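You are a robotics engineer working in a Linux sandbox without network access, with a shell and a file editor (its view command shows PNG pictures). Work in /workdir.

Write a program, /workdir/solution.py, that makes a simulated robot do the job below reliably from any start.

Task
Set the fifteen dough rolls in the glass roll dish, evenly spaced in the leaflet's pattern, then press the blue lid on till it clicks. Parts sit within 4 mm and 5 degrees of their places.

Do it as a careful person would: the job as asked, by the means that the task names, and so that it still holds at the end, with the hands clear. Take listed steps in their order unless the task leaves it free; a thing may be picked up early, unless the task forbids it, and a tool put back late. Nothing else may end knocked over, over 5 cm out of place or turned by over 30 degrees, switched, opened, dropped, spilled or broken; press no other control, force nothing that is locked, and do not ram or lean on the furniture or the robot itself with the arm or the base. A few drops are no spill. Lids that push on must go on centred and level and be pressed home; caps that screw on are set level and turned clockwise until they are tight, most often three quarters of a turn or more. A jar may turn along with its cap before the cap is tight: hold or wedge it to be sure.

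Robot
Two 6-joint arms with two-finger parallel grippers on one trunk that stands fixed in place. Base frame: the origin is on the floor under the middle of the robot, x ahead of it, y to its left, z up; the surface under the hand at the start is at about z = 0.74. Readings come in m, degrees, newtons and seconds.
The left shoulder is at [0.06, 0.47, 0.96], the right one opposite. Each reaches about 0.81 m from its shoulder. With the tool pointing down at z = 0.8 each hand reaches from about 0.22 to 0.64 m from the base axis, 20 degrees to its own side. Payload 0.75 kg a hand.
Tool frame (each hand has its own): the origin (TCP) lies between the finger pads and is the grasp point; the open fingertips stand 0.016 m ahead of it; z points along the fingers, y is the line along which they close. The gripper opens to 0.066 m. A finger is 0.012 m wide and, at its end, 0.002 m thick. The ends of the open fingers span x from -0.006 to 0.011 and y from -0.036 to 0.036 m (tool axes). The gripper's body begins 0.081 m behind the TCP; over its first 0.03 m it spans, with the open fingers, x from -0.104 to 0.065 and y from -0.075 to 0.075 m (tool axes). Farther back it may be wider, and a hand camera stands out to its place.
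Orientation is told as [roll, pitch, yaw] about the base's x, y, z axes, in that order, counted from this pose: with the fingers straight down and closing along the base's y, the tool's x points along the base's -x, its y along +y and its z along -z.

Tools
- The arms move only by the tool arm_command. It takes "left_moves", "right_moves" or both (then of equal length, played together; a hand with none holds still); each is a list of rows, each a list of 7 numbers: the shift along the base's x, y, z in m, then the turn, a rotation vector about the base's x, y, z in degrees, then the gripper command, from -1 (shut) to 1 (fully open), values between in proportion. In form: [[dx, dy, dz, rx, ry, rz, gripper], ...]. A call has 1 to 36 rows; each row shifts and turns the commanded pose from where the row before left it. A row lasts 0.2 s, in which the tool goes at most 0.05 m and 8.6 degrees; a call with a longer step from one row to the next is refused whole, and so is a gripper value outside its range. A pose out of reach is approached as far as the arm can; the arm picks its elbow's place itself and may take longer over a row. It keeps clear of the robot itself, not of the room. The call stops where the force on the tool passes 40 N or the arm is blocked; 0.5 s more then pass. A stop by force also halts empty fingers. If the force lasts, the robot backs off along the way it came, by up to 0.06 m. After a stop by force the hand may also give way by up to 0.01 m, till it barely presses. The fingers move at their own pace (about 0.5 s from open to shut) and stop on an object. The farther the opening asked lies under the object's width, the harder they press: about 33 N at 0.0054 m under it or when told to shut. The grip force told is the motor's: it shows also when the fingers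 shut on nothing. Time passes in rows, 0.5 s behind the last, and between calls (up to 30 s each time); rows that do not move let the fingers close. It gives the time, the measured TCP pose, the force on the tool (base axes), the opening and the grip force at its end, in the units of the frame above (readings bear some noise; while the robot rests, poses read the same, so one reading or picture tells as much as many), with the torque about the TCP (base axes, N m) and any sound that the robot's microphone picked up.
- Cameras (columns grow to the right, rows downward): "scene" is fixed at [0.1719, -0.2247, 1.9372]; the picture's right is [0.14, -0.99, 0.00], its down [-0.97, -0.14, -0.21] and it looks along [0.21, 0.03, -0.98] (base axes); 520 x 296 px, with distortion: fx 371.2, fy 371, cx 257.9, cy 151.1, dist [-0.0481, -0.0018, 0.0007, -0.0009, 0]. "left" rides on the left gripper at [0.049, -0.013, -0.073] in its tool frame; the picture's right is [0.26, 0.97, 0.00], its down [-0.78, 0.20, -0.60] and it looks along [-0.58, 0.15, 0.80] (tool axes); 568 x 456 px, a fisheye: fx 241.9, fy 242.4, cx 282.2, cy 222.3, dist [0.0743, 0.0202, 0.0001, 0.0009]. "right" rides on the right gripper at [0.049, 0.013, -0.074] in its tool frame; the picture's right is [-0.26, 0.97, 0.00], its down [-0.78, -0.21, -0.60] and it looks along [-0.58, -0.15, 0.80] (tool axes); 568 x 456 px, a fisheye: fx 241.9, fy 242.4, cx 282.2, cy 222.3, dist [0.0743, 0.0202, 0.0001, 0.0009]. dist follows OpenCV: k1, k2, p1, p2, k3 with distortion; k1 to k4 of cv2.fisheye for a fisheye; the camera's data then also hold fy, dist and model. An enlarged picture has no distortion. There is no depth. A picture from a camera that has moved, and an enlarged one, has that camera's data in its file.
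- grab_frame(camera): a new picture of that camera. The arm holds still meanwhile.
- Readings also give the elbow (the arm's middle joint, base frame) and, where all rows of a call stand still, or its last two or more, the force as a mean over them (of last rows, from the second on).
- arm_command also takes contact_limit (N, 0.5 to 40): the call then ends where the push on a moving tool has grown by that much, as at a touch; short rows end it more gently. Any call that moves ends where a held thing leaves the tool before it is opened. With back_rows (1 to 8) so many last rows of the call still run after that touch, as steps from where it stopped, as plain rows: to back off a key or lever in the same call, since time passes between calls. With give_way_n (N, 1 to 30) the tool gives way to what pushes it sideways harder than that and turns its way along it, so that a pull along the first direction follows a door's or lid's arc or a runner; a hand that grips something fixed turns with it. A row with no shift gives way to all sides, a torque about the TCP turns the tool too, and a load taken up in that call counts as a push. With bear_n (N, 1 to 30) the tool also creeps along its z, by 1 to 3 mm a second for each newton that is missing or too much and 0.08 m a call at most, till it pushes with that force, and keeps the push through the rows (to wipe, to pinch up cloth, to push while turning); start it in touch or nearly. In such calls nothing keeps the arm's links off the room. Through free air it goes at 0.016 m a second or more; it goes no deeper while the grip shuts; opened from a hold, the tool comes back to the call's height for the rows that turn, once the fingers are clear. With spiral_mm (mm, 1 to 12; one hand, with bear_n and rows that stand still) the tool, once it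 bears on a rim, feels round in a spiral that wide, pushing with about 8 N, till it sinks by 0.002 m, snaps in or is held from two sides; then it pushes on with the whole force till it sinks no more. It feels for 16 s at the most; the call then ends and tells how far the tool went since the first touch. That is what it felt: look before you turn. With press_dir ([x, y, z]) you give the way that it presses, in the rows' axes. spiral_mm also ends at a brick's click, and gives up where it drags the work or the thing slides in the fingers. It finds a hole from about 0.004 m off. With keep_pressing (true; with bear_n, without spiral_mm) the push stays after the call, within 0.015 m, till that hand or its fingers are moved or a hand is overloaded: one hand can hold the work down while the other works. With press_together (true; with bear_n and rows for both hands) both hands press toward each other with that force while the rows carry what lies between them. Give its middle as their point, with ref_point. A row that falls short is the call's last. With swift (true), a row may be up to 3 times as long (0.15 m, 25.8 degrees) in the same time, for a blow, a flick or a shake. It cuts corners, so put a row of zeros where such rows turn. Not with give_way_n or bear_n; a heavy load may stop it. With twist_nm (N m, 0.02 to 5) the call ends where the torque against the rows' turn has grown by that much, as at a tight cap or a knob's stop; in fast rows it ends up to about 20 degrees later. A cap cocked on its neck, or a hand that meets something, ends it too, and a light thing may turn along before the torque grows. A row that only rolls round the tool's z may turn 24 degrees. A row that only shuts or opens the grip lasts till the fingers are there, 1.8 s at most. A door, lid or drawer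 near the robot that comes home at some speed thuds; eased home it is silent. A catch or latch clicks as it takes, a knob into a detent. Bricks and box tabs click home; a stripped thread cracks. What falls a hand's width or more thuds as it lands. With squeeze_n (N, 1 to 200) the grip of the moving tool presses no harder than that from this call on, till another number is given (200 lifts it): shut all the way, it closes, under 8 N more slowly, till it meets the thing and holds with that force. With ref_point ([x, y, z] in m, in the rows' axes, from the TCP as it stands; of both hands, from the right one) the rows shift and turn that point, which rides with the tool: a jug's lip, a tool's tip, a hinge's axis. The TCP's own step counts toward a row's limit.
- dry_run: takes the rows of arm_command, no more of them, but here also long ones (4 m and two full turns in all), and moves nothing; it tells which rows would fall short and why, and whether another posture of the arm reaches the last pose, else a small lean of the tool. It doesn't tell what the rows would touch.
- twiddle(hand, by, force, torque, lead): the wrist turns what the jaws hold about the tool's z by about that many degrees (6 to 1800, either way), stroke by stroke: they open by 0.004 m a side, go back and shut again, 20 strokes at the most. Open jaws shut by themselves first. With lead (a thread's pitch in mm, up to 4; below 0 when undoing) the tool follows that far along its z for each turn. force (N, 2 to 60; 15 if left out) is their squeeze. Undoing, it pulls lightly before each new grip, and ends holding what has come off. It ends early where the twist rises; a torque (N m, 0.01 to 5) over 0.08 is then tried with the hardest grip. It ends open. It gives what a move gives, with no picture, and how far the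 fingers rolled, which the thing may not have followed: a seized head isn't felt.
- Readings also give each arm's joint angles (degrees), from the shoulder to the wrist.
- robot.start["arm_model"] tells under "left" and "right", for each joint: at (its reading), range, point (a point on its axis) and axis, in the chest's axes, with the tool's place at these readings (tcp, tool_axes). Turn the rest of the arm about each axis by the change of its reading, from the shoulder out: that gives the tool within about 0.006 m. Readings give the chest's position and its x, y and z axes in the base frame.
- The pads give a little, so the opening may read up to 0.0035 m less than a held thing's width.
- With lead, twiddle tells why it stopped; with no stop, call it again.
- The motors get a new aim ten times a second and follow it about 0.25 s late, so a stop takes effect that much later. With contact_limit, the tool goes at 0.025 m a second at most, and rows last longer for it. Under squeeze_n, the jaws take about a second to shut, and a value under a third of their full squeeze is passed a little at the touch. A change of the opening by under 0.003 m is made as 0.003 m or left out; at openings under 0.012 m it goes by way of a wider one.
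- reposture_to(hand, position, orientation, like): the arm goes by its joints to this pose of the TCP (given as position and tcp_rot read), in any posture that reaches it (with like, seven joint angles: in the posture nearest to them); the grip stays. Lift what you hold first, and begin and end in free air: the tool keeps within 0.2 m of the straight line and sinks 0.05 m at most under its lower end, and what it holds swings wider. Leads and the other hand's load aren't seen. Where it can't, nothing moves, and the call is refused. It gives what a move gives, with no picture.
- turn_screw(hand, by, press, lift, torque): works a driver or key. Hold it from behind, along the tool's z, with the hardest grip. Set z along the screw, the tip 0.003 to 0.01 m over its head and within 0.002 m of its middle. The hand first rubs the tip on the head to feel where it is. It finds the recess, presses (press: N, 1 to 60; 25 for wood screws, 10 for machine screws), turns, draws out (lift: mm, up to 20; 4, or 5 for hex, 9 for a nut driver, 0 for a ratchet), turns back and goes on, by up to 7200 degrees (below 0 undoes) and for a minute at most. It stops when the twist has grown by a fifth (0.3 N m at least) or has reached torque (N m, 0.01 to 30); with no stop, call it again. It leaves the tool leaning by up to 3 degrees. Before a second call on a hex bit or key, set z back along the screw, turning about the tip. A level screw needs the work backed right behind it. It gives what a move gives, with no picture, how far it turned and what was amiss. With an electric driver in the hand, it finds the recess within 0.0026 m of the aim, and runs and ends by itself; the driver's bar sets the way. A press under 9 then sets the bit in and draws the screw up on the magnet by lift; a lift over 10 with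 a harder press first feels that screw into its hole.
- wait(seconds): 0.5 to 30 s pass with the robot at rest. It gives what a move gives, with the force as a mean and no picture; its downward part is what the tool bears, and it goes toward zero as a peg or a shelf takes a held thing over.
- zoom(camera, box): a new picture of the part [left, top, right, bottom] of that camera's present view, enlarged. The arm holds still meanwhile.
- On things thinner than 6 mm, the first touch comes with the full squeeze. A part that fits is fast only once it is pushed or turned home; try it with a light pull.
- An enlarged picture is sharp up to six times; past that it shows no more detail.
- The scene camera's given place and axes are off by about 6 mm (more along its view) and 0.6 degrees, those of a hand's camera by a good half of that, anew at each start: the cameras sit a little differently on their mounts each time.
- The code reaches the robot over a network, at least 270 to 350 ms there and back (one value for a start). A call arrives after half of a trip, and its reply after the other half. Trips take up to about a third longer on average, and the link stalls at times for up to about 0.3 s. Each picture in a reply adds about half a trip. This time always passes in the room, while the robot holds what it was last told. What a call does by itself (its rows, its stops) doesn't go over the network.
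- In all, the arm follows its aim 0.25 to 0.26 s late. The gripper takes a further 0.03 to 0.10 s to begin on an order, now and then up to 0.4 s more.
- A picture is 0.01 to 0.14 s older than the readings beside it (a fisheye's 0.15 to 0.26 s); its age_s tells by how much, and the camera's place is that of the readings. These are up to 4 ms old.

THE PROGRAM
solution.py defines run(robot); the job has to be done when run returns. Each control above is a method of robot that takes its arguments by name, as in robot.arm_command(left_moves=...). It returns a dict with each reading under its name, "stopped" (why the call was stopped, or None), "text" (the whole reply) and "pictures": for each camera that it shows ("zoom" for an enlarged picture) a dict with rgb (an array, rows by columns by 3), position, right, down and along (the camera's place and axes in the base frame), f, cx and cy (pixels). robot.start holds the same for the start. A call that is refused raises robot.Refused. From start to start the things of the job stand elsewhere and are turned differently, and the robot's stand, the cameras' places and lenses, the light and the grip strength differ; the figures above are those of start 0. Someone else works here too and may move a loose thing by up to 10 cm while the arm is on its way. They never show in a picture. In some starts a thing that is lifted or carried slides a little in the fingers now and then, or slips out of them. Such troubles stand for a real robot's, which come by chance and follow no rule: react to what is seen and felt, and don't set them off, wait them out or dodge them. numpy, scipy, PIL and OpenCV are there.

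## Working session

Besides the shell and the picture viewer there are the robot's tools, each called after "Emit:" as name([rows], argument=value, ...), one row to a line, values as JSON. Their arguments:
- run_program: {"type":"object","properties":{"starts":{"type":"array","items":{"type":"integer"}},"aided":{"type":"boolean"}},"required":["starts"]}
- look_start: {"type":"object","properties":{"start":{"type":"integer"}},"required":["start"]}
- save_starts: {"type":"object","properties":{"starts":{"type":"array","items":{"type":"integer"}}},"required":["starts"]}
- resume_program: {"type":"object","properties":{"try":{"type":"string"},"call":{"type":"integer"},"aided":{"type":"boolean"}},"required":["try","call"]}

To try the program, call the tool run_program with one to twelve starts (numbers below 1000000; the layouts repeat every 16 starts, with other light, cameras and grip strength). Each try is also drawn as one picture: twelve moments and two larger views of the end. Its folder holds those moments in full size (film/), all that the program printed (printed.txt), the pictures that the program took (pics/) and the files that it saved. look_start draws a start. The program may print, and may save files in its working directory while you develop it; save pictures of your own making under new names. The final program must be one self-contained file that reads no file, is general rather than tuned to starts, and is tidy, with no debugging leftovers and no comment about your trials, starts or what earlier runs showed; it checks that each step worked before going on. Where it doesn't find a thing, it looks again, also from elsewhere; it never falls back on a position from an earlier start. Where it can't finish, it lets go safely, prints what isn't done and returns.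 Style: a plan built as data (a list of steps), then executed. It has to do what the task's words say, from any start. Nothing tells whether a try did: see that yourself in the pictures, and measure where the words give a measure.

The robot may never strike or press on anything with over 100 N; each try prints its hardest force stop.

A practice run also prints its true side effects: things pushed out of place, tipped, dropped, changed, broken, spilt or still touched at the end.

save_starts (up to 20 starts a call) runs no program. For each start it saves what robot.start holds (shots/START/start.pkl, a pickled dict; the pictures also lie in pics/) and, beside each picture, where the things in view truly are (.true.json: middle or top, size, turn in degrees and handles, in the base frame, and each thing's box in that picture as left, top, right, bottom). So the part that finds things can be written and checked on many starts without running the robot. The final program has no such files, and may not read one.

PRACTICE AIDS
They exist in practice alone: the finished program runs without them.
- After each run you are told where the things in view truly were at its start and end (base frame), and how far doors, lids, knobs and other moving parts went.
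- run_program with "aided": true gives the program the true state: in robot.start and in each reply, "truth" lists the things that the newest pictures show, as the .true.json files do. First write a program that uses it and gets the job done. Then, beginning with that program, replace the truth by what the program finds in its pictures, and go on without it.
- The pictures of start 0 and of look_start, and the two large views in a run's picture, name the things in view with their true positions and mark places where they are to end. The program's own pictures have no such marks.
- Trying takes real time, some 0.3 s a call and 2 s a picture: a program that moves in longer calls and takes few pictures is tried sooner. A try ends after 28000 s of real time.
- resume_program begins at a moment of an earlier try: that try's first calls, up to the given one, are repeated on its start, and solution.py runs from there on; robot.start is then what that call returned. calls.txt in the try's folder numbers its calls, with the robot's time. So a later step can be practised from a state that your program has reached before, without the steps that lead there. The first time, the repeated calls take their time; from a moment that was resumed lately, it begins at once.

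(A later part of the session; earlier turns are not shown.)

Emit:
run_program(starts=[220,221,222,223,224,225,226,227,228,229,230,231], aided=false)

```text
start 220: the program ran to its end; ended at 1523 s after 681 calls; force stops 0; side effects: none; picture: runs/022_start220/film.png
truly, at the start (base frame, m): glass roll dish middle [0.326, -0.152, 0.767], turned -92.0 degrees; rye dough roll middle [0.419, 0.27, 0.77], turned -162.0 degrees; white dough roll middle [0.287, 0.154, 0.77], turned 11.0 degrees; poppy seed dough roll middle [0.535, -0.128, 0.758], turned 26.0 degrees; white dough roll middle [0.497, 0.349, 0.758], turned 99.0 degrees; rye dough roll middle [0.289, 0.093, 0.77], turned 1.0 degrees; white dough roll middle [0.602, 0.225, 0.758], turned -90.0 degrees; poppy seed dough roll middle [0.302, 0.351, 0.758], turned -63.0 degrees; rye dough roll middle [0.561, 0.319, 0.758], turned -88.0 degrees; poppy seed dough roll middle [0.551, -0.049, 0.758], turned 80.0 degrees; white dough roll middle [0.222, 0.192, 0.77], turned 0.0 degrees; rye dough roll middle [0.509, 0.219, 0.77], turned 53.0 degrees; white dough roll middle [0.598, 0.146, 0.758], turned -104.0 degrees; poppy seed dough roll middle [0.429, 0.351, 0.758], turned 99.0 degrees; white dough roll middle [0.425, 0.1, 0.77], turned -138.0 degrees; rye dough roll middle [0.332, 0.247, 0.77], turned 51.0 degrees
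truly, at the end (base frame, m): roll dish lid middle [0.326, -0.153, 0.811], turned 88.0 degrees; floured roll board middle [0.366, 0.191, 0.746], turned -90.0 degrees
Done: the fifteen rolls are in the pattern and the lid has clicked.

start 221: the program ran to its end; ended at 1449 s after 664 calls; force stops 0; side effects: none; picture: runs/022_start221/film.png
truly, at the start (base frame, m): glass roll dish middle [0.325, -0.2, 0.767], turned -90.0 degrees; rye dough roll middle [0.563, 0.263, 0.758], turned 173.0 degrees; white dough roll middle [0.366, 0.284, 0.758], turned -97.0 degrees; poppy seed dough roll middle [0.465, 0.135, 0.77], turned 10.0 degrees; white dough roll middle [0.446, 0.07, 0.77], turned 4.0 degrees; rye dough roll middle [0.217, 0.115, 0.77], turned 12.0 degrees; white dough roll middle [0.469, 0.232, 0.77], turned 74.0 degrees; poppy seed dough roll middle [0.566, 0.05, 0.758], turned 85.0 degrees; rye dough roll middle [0.235, 0.044, 0.77], turned -104.0 degrees; poppy seed dough roll middle [0.535, -0.103, 0.758], turned 5.0 degrees; white dough roll middle [0.22, 0.286, 0.758], turned 0.0 degrees; rye dough roll middle [0.491, -0.022, 0.758], turned 76.0 degrees; white dough roll middle [0.562, 0.117, 0.758], turned 121.0 degrees; poppy seed dough roll middle [0.576, 0.198, 0.758], turned 79.0 degrees; white dough roll middle [0.379, 0.07, 0.77], turned -147.0 degrees; rye dough roll middle [0.296, 0.296, 0.758], turned 156.0 degrees
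truly, at the end (base frame, m): roll dish lid middle [0.325, -0.2, 0.811], turned -90.0 degrees; floured roll board middle [0.322, 0.137, 0.746], turned -90.0 degrees
Done: the fifteen rolls are in the pattern and the lid has clicked.

start 222: the program ran to its end; ended at 2007 s after 889 calls; force stops 0; side effects: none; picture: runs/022_start222/film.png
truly, at the start (base frame, m): glass roll dish middle [0.361, -0.153, 0.767], turned -86.0 degrees; rye dough roll middle [0.294, 0.204, 0.77], turned 155.0 degrees; white dough roll middle [0.245, 0.118, 0.77], turned -40.0 degrees; poppy seed dough roll middle [0.536, 0.041, 0.758], turned 102.0 degrees; white dough roll middle [0.612, 0.299, 0.758], turned 31.0 degrees; rye dough roll middle [0.287, 0.347, 0.758], turned 55.0 degrees; white dough roll middle [0.456, 0.119, 0.77], turned 160.0 degrees; poppy seed dough roll middle [0.339, 0.108, 0.77], turned -70.0 degrees; rye dough roll middle [0.51, 0.364, 0.758], turned -169.0 degrees; poppy seed dough roll middle [0.631, 0.182, 0.758], turned 143.0 degrees; white dough roll middle [0.373, 0.27, 0.77], turned 169.0 degrees; rye dough roll middle [0.255, 0.277, 0.77], turned -75.0 degrees; white dough roll middle [0.523, 0.294, 0.77], turned -123.0 degrees; poppy seed dough roll middle [0.361, 0.342, 0.758], turned 116.0 degrees; white dough roll middle [0.623, 0.115, 0.758], turned -112.0 degrees; rye dough roll middle [0.407, 0.195, 0.77], turned 53.0 degrees
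truly, at the end (base frame, m): roll dish lid middle [0.361, -0.153, 0.811], turned 94.0 degrees; floured roll board middle [0.385, 0.19, 0.746], turned -90.0 degrees
Trouble in step 'set roll 1': a white roll is not where it was.
Done: the fifteen rolls are in the pattern and the lid has clicked.

start 223: the program ran to its end; ended at 1404 s after 660 calls; force stops 0; side effects: none; picture: runs/022_start223/film.png
truly, at the start (base frame, m): glass roll dish middle [0.373, -0.203, 0.767], turned -92.0 degrees; rye dough roll middle [0.415, 0.3, 0.758], turned -121.0 degrees; white dough roll middle [0.245, 0.068, 0.77], turned -40.0 degrees; poppy seed dough roll middle [0.558, -0.146, 0.758], turned -106.0 degrees; white dough roll middle [0.386, 0.217, 0.77], turned 60.0 degrees; rye dough roll middle [0.245, 0.214, 0.77], turned 110.0 degrees; white dough roll middle [0.608, 0.093, 0.758], turned 139.0 degrees; poppy seed dough roll middle [0.316, 0.137, 0.77], turned -150.0 degrees; rye dough roll middle [0.561, 0.161, 0.77], turned 95.0 degrees; poppy seed dough roll middle [0.585, -0.036, 0.758], turned -89.0 degrees; white dough roll middle [0.283, 0.297, 0.758], turned -49.0 degrees; rye dough roll middle [0.312, 0.066, 0.77], turned 50.0 degrees; white dough roll middle [0.587, 0.264, 0.758], turned 38.0 degrees; poppy seed dough roll middle [0.312, 0.212, 0.77], turned 150.0 degrees; white dough roll middle [0.49, 0.159, 0.77], turned -67.0 degrees; rye dough roll middle [0.475, 0.086, 0.77], turned -171.0 degrees
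truly, at the end (base frame, m): roll dish lid middle [0.373, -0.203, 0.811], turned 89.0 degrees; floured roll board middle [0.385, 0.14, 0.746], turned -90.0 degrees
Done: the fifteen rolls are in the pattern and the lid has clicked.

start 224: the program ran to its end; ended at 1402 s after 652 calls; force stops 0; side effects: none; picture: runs/022_start224/film.png
truly, at the start (base frame, m): glass roll dish middle [0.353, -0.263, 0.767], turned -91.0 degrees; rye dough roll middle [0.462, 0.161, 0.77], turned 60.0 degrees; white dough roll middle [0.258, -0.015, 0.77], turned 129.0 degrees; poppy seed dough roll middle [0.535, 0.167, 0.77], turned 90.0 degrees; white dough roll middle [0.509, 0.249, 0.758], turned -139.0 degrees; rye dough roll middle [0.25, 0.096, 0.77], turned 77.0 degrees; white dough roll middle [0.541, -0.176, 0.758], turned 112.0 degrees; poppy seed dough roll middle [0.436, 0.07, 0.77], turned 97.0 degrees; rye dough roll middle [0.269, 0.236, 0.758], turned -99.0 degrees; poppy seed dough roll middle [0.622, 0.094, 0.758], turned -128.0 degrees; white dough roll middle [0.453, -0.014, 0.77], turned 158.0 degrees; rye dough roll middle [0.333, 0.004, 0.77], turned 0.0 degrees; white dough roll middle [0.427, 0.233, 0.758], turned -89.0 degrees; poppy seed dough roll middle [0.338, 0.255, 0.758], turned -2.0 degrees; white dough roll middle [0.529, 0.065, 0.77], turned -157.0 degrees; rye dough roll middle [0.566, -0.043, 0.758], turned -24.0 degrees
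truly, at the end (base frame, m): roll dish lid middle [0.354, -0.263, 0.811], turned 89.0 degrees
Done: the fifteen rolls are in the pattern and the lid has clicked.

start 225: the program ran to its end; ended at 1758 s after 744 calls; force stops 0; side effects: none; picture: runs/022_start225/film.png
truly, at the start (base frame, m): glass roll dish middle [0.337, -0.216, 0.767], turned -89.0 degrees; rye dough roll middle [0.599, 0.275, 0.758], turned -159.0 degrees; white dough roll middle [0.218, 0.081, 0.77], turned -42.0 degrees; poppy seed dough roll middle [0.276, 0.307, 0.758], turned -93.0 degrees; white dough roll middle [0.352, 0.244, 0.77], turned -34.0 degrees; rye dough roll middle [0.435, 0.219, 0.77], turned -94.0 degrees; white dough roll middle [0.373, 0.057, 0.77], turned -73.0 degrees; poppy seed dough roll middle [0.291, 0.148, 0.77], turned -152.0 degrees; rye dough roll middle [0.45, 0.086, 0.77], turned 9.0 degrees; poppy seed dough roll middle [0.508, 0.317, 0.758], turned -48.0 degrees; white dough roll middle [0.367, 0.313, 0.758], turned 175.0 degrees; rye dough roll middle [0.554, 0.056, 0.764], turned 136.0 degrees; white dough roll middle [0.544, -0.018, 0.758], turned 96.0 degrees; poppy seed dough roll middle [0.26, 0.235, 0.77], turned -60.0 degrees; white dough roll middle [0.547, -0.128, 0.758], turned 165.0 degrees; rye dough roll middle [0.57, 0.149, 0.758], turned -68.0 degrees
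truly, at the end (base frame, m): roll dish lid middle [0.337, -0.216, 0.811], turned 90.0 degrees; floured roll board middle [0.361, 0.148, 0.746], turned -92.0 degrees
Trouble in step 'set roll 3': a white roll is not where it was.
Done: the fifteen rolls are in the pattern and the lid has clicked.

start 226: the program ran to its end; ended at 1101 s after 546 calls; force stops 0; side effects: none; picture: runs/022_start226/film.png
truly, at the start (base frame, m): glass roll dish middle [0.366, -0.363, 0.767], turned -92.0 degrees; rye dough roll middle [0.616, 0.071, 0.758], turned 149.0 degrees; white dough roll middle [0.245, -0.082, 0.77], turned -40.0 degrees; poppy seed dough roll middle [0.616, -0.086, 0.758], turned 139.0 degrees; white dough roll middle [0.388, -0.012, 0.77], turned 81.0 degrees; rye dough roll middle [0.245, 0.064, 0.77], turned 110.0 degrees; white dough roll middle [0.583, -0.336, 0.758], turned -2.0 degrees; poppy seed dough roll middle [0.546, -0.161, 0.758], turned -80.0 degrees; rye dough roll middle [0.568, -0.236, 0.758], turned -41.0 degrees; poppy seed dough roll middle [0.541, -0.083, 0.77], turned -109.0 degrees; white dough roll middle [0.241, -0.007, 0.77], turned 0.0 degrees; rye dough roll middle [0.312, -0.084, 0.77], turned 50.0 degrees; white dough roll middle [0.463, 0.163, 0.758], turned 161.0 degrees; poppy seed dough roll middle [0.309, 0.155, 0.758], turned -47.0 degrees; white dough roll middle [0.425, -0.094, 0.77], turned -169.0 degrees; rye dough roll middle [0.494, -0.011, 0.77], turned 176.0 degrees
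truly, at the end (base frame, m): roll dish lid middle [0.366, -0.363, 0.811], turned 88.0 degrees
Done: the fifteen rolls are in the pattern and the lid has clicked.

start 227: the program ran to its end; ended at 1354 s after 621 calls; force stops 0; side effects: none; picture: runs/022_start227/film.png
truly, at the start (base frame, m): glass roll dish middle [0.357, -0.246, 0.767], turned -89.0 degrees; rye dough roll middle [0.382, 0.247, 0.758], turned 61.0 degrees; white dough roll middle [0.296, 0.005, 0.77], turned -153.0 degrees; poppy seed dough roll middle [0.475, 0.154, 0.77], turned -32.0 degrees; white dough roll middle [0.386, 0.167, 0.77], turned 60.0 degrees; rye dough roll middle [0.279, 0.161, 0.77], turned -170.0 degrees; white dough roll middle [0.498, 0.244, 0.758], turned -98.0 degrees; poppy seed dough roll middle [0.619, 0.064, 0.758], turned -40.0 degrees; rye dough roll middle [0.384, 0.091, 0.77], turned -100.0 degrees; poppy seed dough roll middle [0.575, -0.222, 0.758], turned -97.0 degrees; white dough roll middle [0.241, 0.093, 0.77], turned 0.0 degrees; rye dough roll middle [0.544, -0.116, 0.758], turned -148.0 degrees; white dough roll middle [0.374, -0.003, 0.77], turned -104.0 degrees; poppy seed dough roll middle [0.3, 0.253, 0.758], turned -48.0 degrees; white dough roll middle [0.46, 0.038, 0.77], turned 80.0 degrees; rye dough roll middle [0.543, 0.007, 0.77], turned -41.0 degrees
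truly, at the end (base frame, m): roll dish lid middle [0.356, -0.246, 0.811], turned 91.0 degrees
Trouble in step 'set roll 3': a poppy roll is not where it was.
Done: the fifteen rolls are in the pattern and the lid has clicked.

start 228: the program ran to its end; ended at 1091 s after 518 calls; force stops 0; side effects: none; picture: runs/022_start228/film.png
truly, at the start (base frame, m): glass roll dish middle [0.375, -0.35, 0.767], turned -90.0 degrees; rye dough roll middle [0.47, 0.143, 0.758], turned 126.0 degrees; white dough roll middle [0.245, -0.082, 0.77], turned -40.0 degrees; poppy seed dough roll middle [0.619, -0.072, 0.758], turned 17.0 degrees; white dough roll middle [0.43, 0.038, 0.77], turned 19.0 degrees; rye dough roll middle [0.301, 0.068, 0.77], turned -25.0 degrees; white dough roll middle [0.521, -0.111, 0.77], turned 106.0 degrees; poppy seed dough roll middle [0.542, 0.056, 0.77], turned -16.0 degrees; rye dough roll middle [0.43, -0.111, 0.77], turned -171.0 degrees; poppy seed dough roll middle [0.549, 0.162, 0.758], turned -140.0 degrees; white dough roll middle [0.241, -0.007, 0.77], turned 0.0 degrees; rye dough roll middle [0.386, -0.039, 0.77], turned -155.0 degrees; white dough roll middle [0.368, 0.141, 0.758], turned -158.0 degrees; poppy seed dough roll middle [0.253, 0.145, 0.758], turned -76.0 degrees; white dough roll middle [0.538, -0.225, 0.758], turned -140.0 degrees; rye dough roll middle [0.457, -0.042, 0.77], turned -87.0 degrees
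truly, at the end (base frame, m): roll dish lid middle [0.375, -0.35, 0.811], turned 90.0 degrees
Done: the fifteen rolls are in the pattern and the lid has clicked.

start 229: the program ran to its end; ended at 1834 s after 820 calls; force stops 0; side effects: none; picture: runs/022_start229/film.png
truly, at the start (base frame, m): glass roll dish middle [0.408, -0.213, 0.767], turned -89.0 degrees; rye dough roll middle [0.386, 0.31, 0.758], turned 16.0 degrees; white dough roll middle [0.284, 0.066, 0.77], turned -41.0 degrees; poppy seed dough roll middle [0.602, -0.097, 0.758], turned -142.0 degrees; white dough roll middle [0.427, 0.214, 0.77], turned 59.0 degrees; rye dough roll middle [0.286, 0.213, 0.77], turned 109.0 degrees; white dough roll middle [0.621, -0.201, 0.758], turned 32.0 degrees; poppy seed dough roll middle [0.355, 0.135, 0.77], turned -151.0 degrees; rye dough roll middle [0.424, 0.138, 0.77], turned -101.0 degrees; poppy seed dough roll middle [0.625, 0.129, 0.763], turned -119.0 degrees; white dough roll middle [0.379, 0.059, 0.77], turned 78.0 degrees; rye dough roll middle [0.453, 0.285, 0.758], turned -3.0 degrees; white dough roll middle [0.644, 0.208, 0.758], turned 5.0 degrees; poppy seed dough roll middle [0.319, 0.283, 0.758], turned -83.0 degrees; white dough roll middle [0.486, 0.036, 0.77], turned -109.0 degrees; rye dough roll middle [0.574, 0.322, 0.758], turned 5.0 degrees
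truly, at the end (base frame, m): roll dish lid middle [0.408, -0.214, 0.811], turned 92.0 degrees
Done: the fifteen rolls are in the pattern and the lid has clicked.

start 230: the program ran to its end; ended at 1595 s after 694 calls; force stops 0; side effects: none; picture: runs/022_start230/film.png
truly, at the start (base frame, m): glass roll dish middle [0.333, -0.3, 0.767], turned -86.0 degrees; rye dough roll middle [0.428, 0.14, 0.77], turned 76.0 degrees; white dough roll middle [0.245, -0.032, 0.77], turned -40.0 degrees; poppy seed dough roll middle [0.528, 0.037, 0.77], turned 10.0 degrees; white dough roll middle [0.385, 0.214, 0.758], turned 177.0 degrees; rye dough roll middle [0.252, 0.183, 0.758], turned -71.0 degrees; white dough roll middle [0.598, 0.077, 0.758], turned 147.0 degrees; poppy seed dough roll middle [0.482, 0.216, 0.758], turned 159.0 degrees; rye dough roll middle [0.61, 0.167, 0.758], turned 152.0 degrees; poppy seed dough roll middle [0.367, 0.037, 0.77], turned -55.0 degrees; white dough roll middle [0.292, 0.082, 0.77], turned -95.0 degrees; rye dough roll middle [0.559, -0.109, 0.758], turned 168.0 degrees; white dough roll middle [0.527, 0.115, 0.77], turned 100.0 degrees; poppy seed dough roll middle [0.358, 0.11, 0.77], turned 102.0 degrees; white dough roll middle [0.315, -0.033, 0.77], turned 14.0 degrees; rye dough roll middle [0.454, -0.033, 0.77], turned -96.0 degrees
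truly, at the end (base frame, m): roll dish lid middle [0.333, -0.3, 0.811], turned -86.0 degrees
Trouble in step 'set roll 5': a white roll is not where it was.
Done: the fifteen rolls are in the pattern and the lid has clicked.

start 231: the program ran to its end; ended at 1367 s after 601 calls; force stops 0; side effects: none; picture: runs/022_start231/film.png
truly, at the start (base frame, m): glass roll dish middle [0.365, -0.247, 0.767], turned -90.0 degrees; rye dough roll middle [0.502, 0.177, 0.77], turned 75.0 degrees; white dough roll middle [0.431, 0.006, 0.77], turned 162.0 degrees; poppy seed dough roll middle [0.511, 0.101, 0.77], turned 91.0 degrees; white dough roll middle [0.386, 0.167, 0.77], turned 60.0 degrees; rye dough roll middle [0.245, 0.164, 0.77], turned 110.0 degrees; white dough roll middle [0.608, 0.125, 0.758], turned -78.0 degrees; poppy seed dough roll middle [0.297, 0.239, 0.758], turned -120.0 degrees; rye dough roll middle [0.416, 0.091, 0.77], turned -130.0 degrees; poppy seed dough roll middle [0.565, -0.151, 0.758], turned -90.0 degrees; white dough roll middle [0.241, 0.093, 0.77], turned 0.0 degrees; rye dough roll middle [0.312, 0.016, 0.77], turned 50.0 degrees; white dough roll middle [0.517, 0.267, 0.758], turned 153.0 degrees; poppy seed dough roll middle [0.312, 0.162, 0.77], turned 150.0 degrees; white dough roll middle [0.588, 0.217, 0.758], turned 97.0 degrees; rye dough roll middle [0.416, 0.237, 0.758], turned 168.0 degrees
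truly, at the end (base frame, m): roll dish lid middle [0.365, -0.247, 0.811], turned 90.0 degrees
Done: the fifteen rolls are in the pattern and the lid has clicked.
```

```bash
cd /workdir && cp solution.py dev/final_022.py && ls -d runs/022_* && timeout 570 python3 dev/verify.py runs/022_*
```

```text
runs/022_start220
runs/022_start221
runs/022_start222
runs/022_start223
runs/022_start224
runs/022_start225
runs/022_start226
runs/022_start227
runs/022_start228
runs/022_start229
runs/022_start230
runs/022_start231
022_start220  max off 1.5 mm, mean 0.8, highest 1.2 pattern ok match 0.26 rim 0.72 
022_start221  max off 1.6 mm, mean 0.9, highest 1.3 pattern ok match 0.26 rim 0.73 
022_start222  max off 1.8 mm, mean 0.9, highest 2.1 pattern ok match 0.25 rim 0.73 
022_start223  max off 1.9 mm, mean 1.1, highest 1.8 pattern ok match 0.24 rim 0.77 
022_start224  max off 2.6 mm, mean 1.0, highest 2.2 pattern ok match 0.30 rim 0.75 
022_start225  max off 2.3 mm, mean 1.3, highest 1.9 pattern ok match 0.25 rim 0.79 
022_start226  max off 1.8 mm, mean 0.9, highest 1.8 pattern ok match 0.23 rim 0.79 
022_start227  max off 2.3 mm, mean 1.1, highest 2.1 pattern ok match 0.26 rim 0.77 
022_start228  max off 1.8 mm, mean 1.0, highest 2.6 pattern ok match 0.24 rim 0.71 
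022_start229  max off 2.6 mm, mean 1.1, highest 2.6 pattern ok match 0.25 rim 0.58 
022_start230  max off 1.3 mm, mean 0.8, highest 2.0 pattern ok match 0.23 rim 0.76 
022_start231  max off 2.3 mm, mean 1.0, highest 1.9 pattern ok match 0.26 rim 0.79 
```

View /workdir/view/a.png

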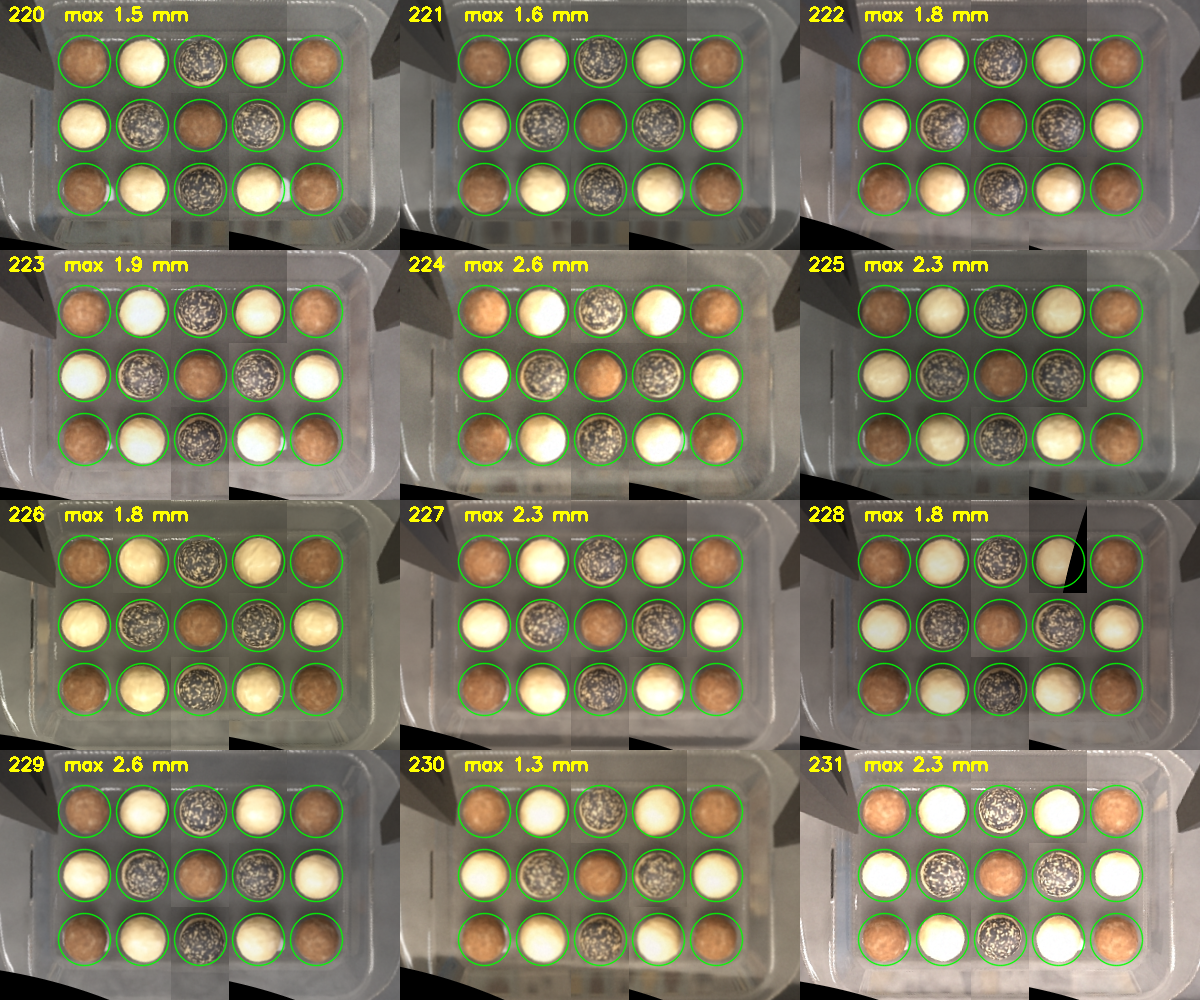

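View /workdir/runs/022_start229/film.png

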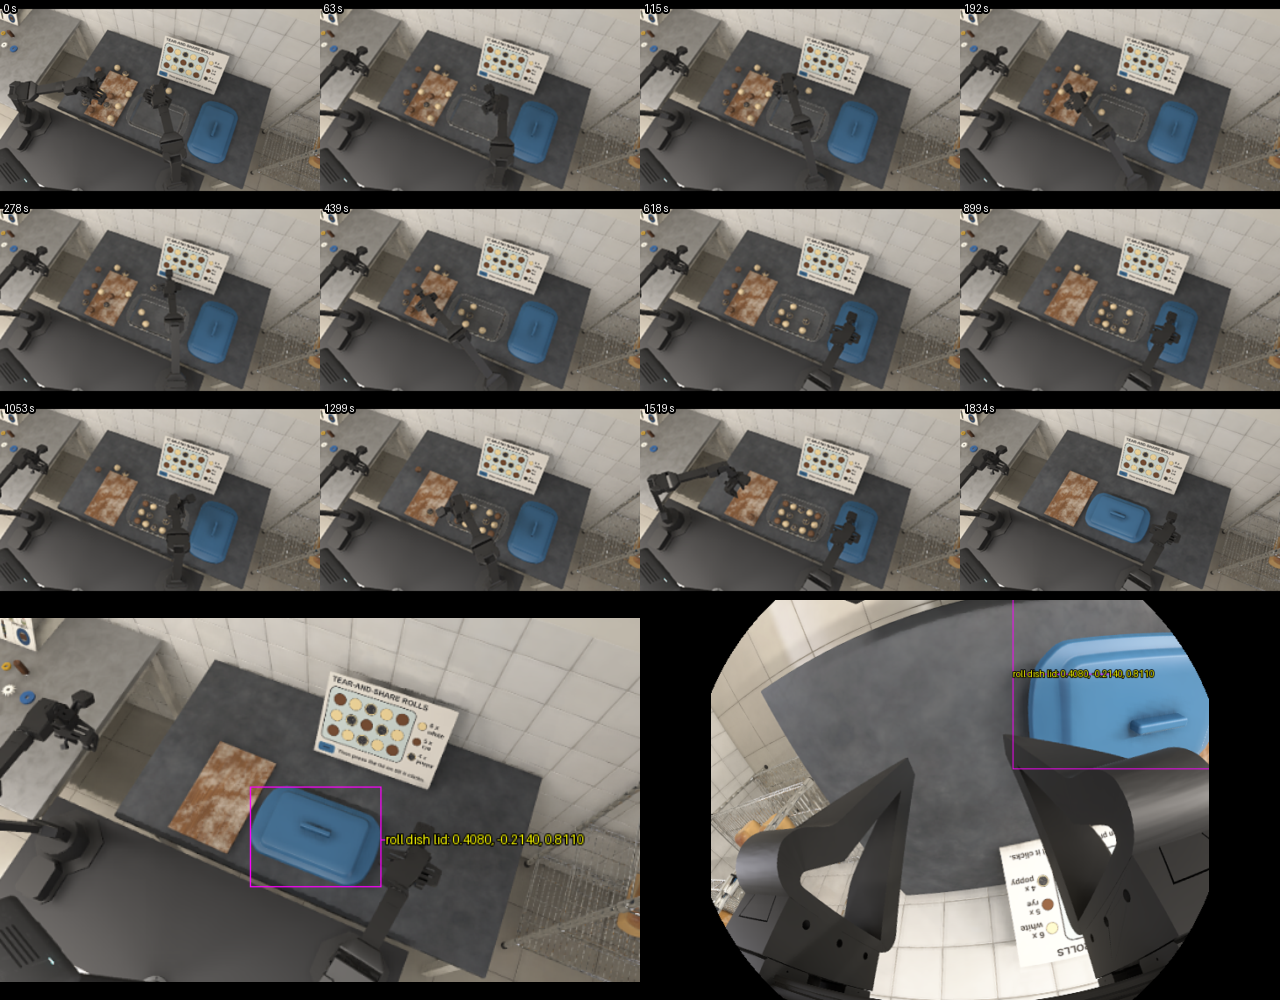

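```bash
cd /workdir && ls runs/022_start229 && head -c 900 runs/022_start229/calls.txt && echo ... && tail -n 22 runs/022_start229/calls.txt | cut -c1-260; for d in runs/022_*; do echo "$d thud=$(grep -ci thud $d/calls.txt) snap=$(grep -ci 'snap\|click' $d/calls.txt) left=$(grep -ci 'left the\|slip\|slid' $d/calls.txt) refused=$(grep -ci refus $d/calls.txt)"; done
```

```text
calls.txt
film
film.png
pics
printed.txt
solution.py
1 3.7 s arm_command
2 8.4 s arm_command
3 12.1 s arm_command
4 12.4 s grab_frame
5 16.1 s arm_command
6 16.4 s grab_frame
7 19.2 s arm_command
8 19.6 s grab_frame
9 24.0 s arm_command
10 24.3 s grab_frame
11 27.3 s arm_command
12 27.7 s grab_frame
13 31.7 s arm_command
14 32.0 s grab_frame
15 38.5 s arm_command
16 38.9 s grab_frame
17 42.1 s arm_command
18 42.4 s grab_frame
19 48.3 s arm_command
20 48.7 s grab_frame
21 51.7 s arm_command
22 55.4 s arm_command
23 55.7 s grab_frame
24 59.4 s arm_command
25 59.7 s grab_frame
26 62.5 s arm_command
27 62.9 s grab_frame
28 67.3 s arm_command
29 67.7 s grab_frame
30 70.7 s arm_command
31 71.1 s grab_frame
32 75.2 s arm_command
33 75.5 s grab_frame
34 82.0 s arm_command
35 82.4 s grab_frame
36 85.6 s arm_command
37 86.0 s grab_frame
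38 92.1 s arm_command
39 92.4 s grab_frame
40 95.5 s arm_command
41 95.8 s grab_frame
42 99.0 s arm_command
43 99....
799 1780.6 s arm_command
800 1782.1 s arm_command
801 1783.5 s arm_command
802 1785.0 s arm_command
803 1787.3 s arm_command
804 1787.6 s grab_frame
805 1788.1 s grab_frame
806 1793.3 s arm_command
807 1796.2 s arm_command
808 1799.0 s arm_command
809 1801.9 s arm_command
810 1803.3 s arm_command
811 1805.8 s arm_command
812 1810.6 s arm_command
813 1811.0 s grab_frame
814 1816.4 s arm_command
815 1816.7 s grab_frame
816 1825.0 s arm_command
817 1825.2 s grab_frame
818 1829.9 s arm_command
819 1830.2 s grab_frame
820 1833.8 s arm_command
runs/022_start220 thud=0 snap=0 left=0 refused=0
runs/022_start221 thud=0 snap=0 left=0 refused=0
runs/022_start222 thud=0 snap=0 left=0 refused=0
runs/022_start223 thud=0 snap=0 left=0 refused=0
runs/022_start224 thud=0 snap=0 left=0 refused=0
runs/022_start225 thud=0 snap=0 left=0 refused=0
runs/022_start226 thud=0 snap=0 left=0 refused=0
runs/022_start227 thud=0 snap=0 left=0 refused=0
runs/022_start228 thud=0 snap=0 left=0 refused=0
runs/022_start229 thud=0 snap=0 left=0 refused=0
runs/022_start230 thud=0 snap=0 left=0 refused=0
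runs/022_start231 thud=0 snap=0 left=0 refused=0
```

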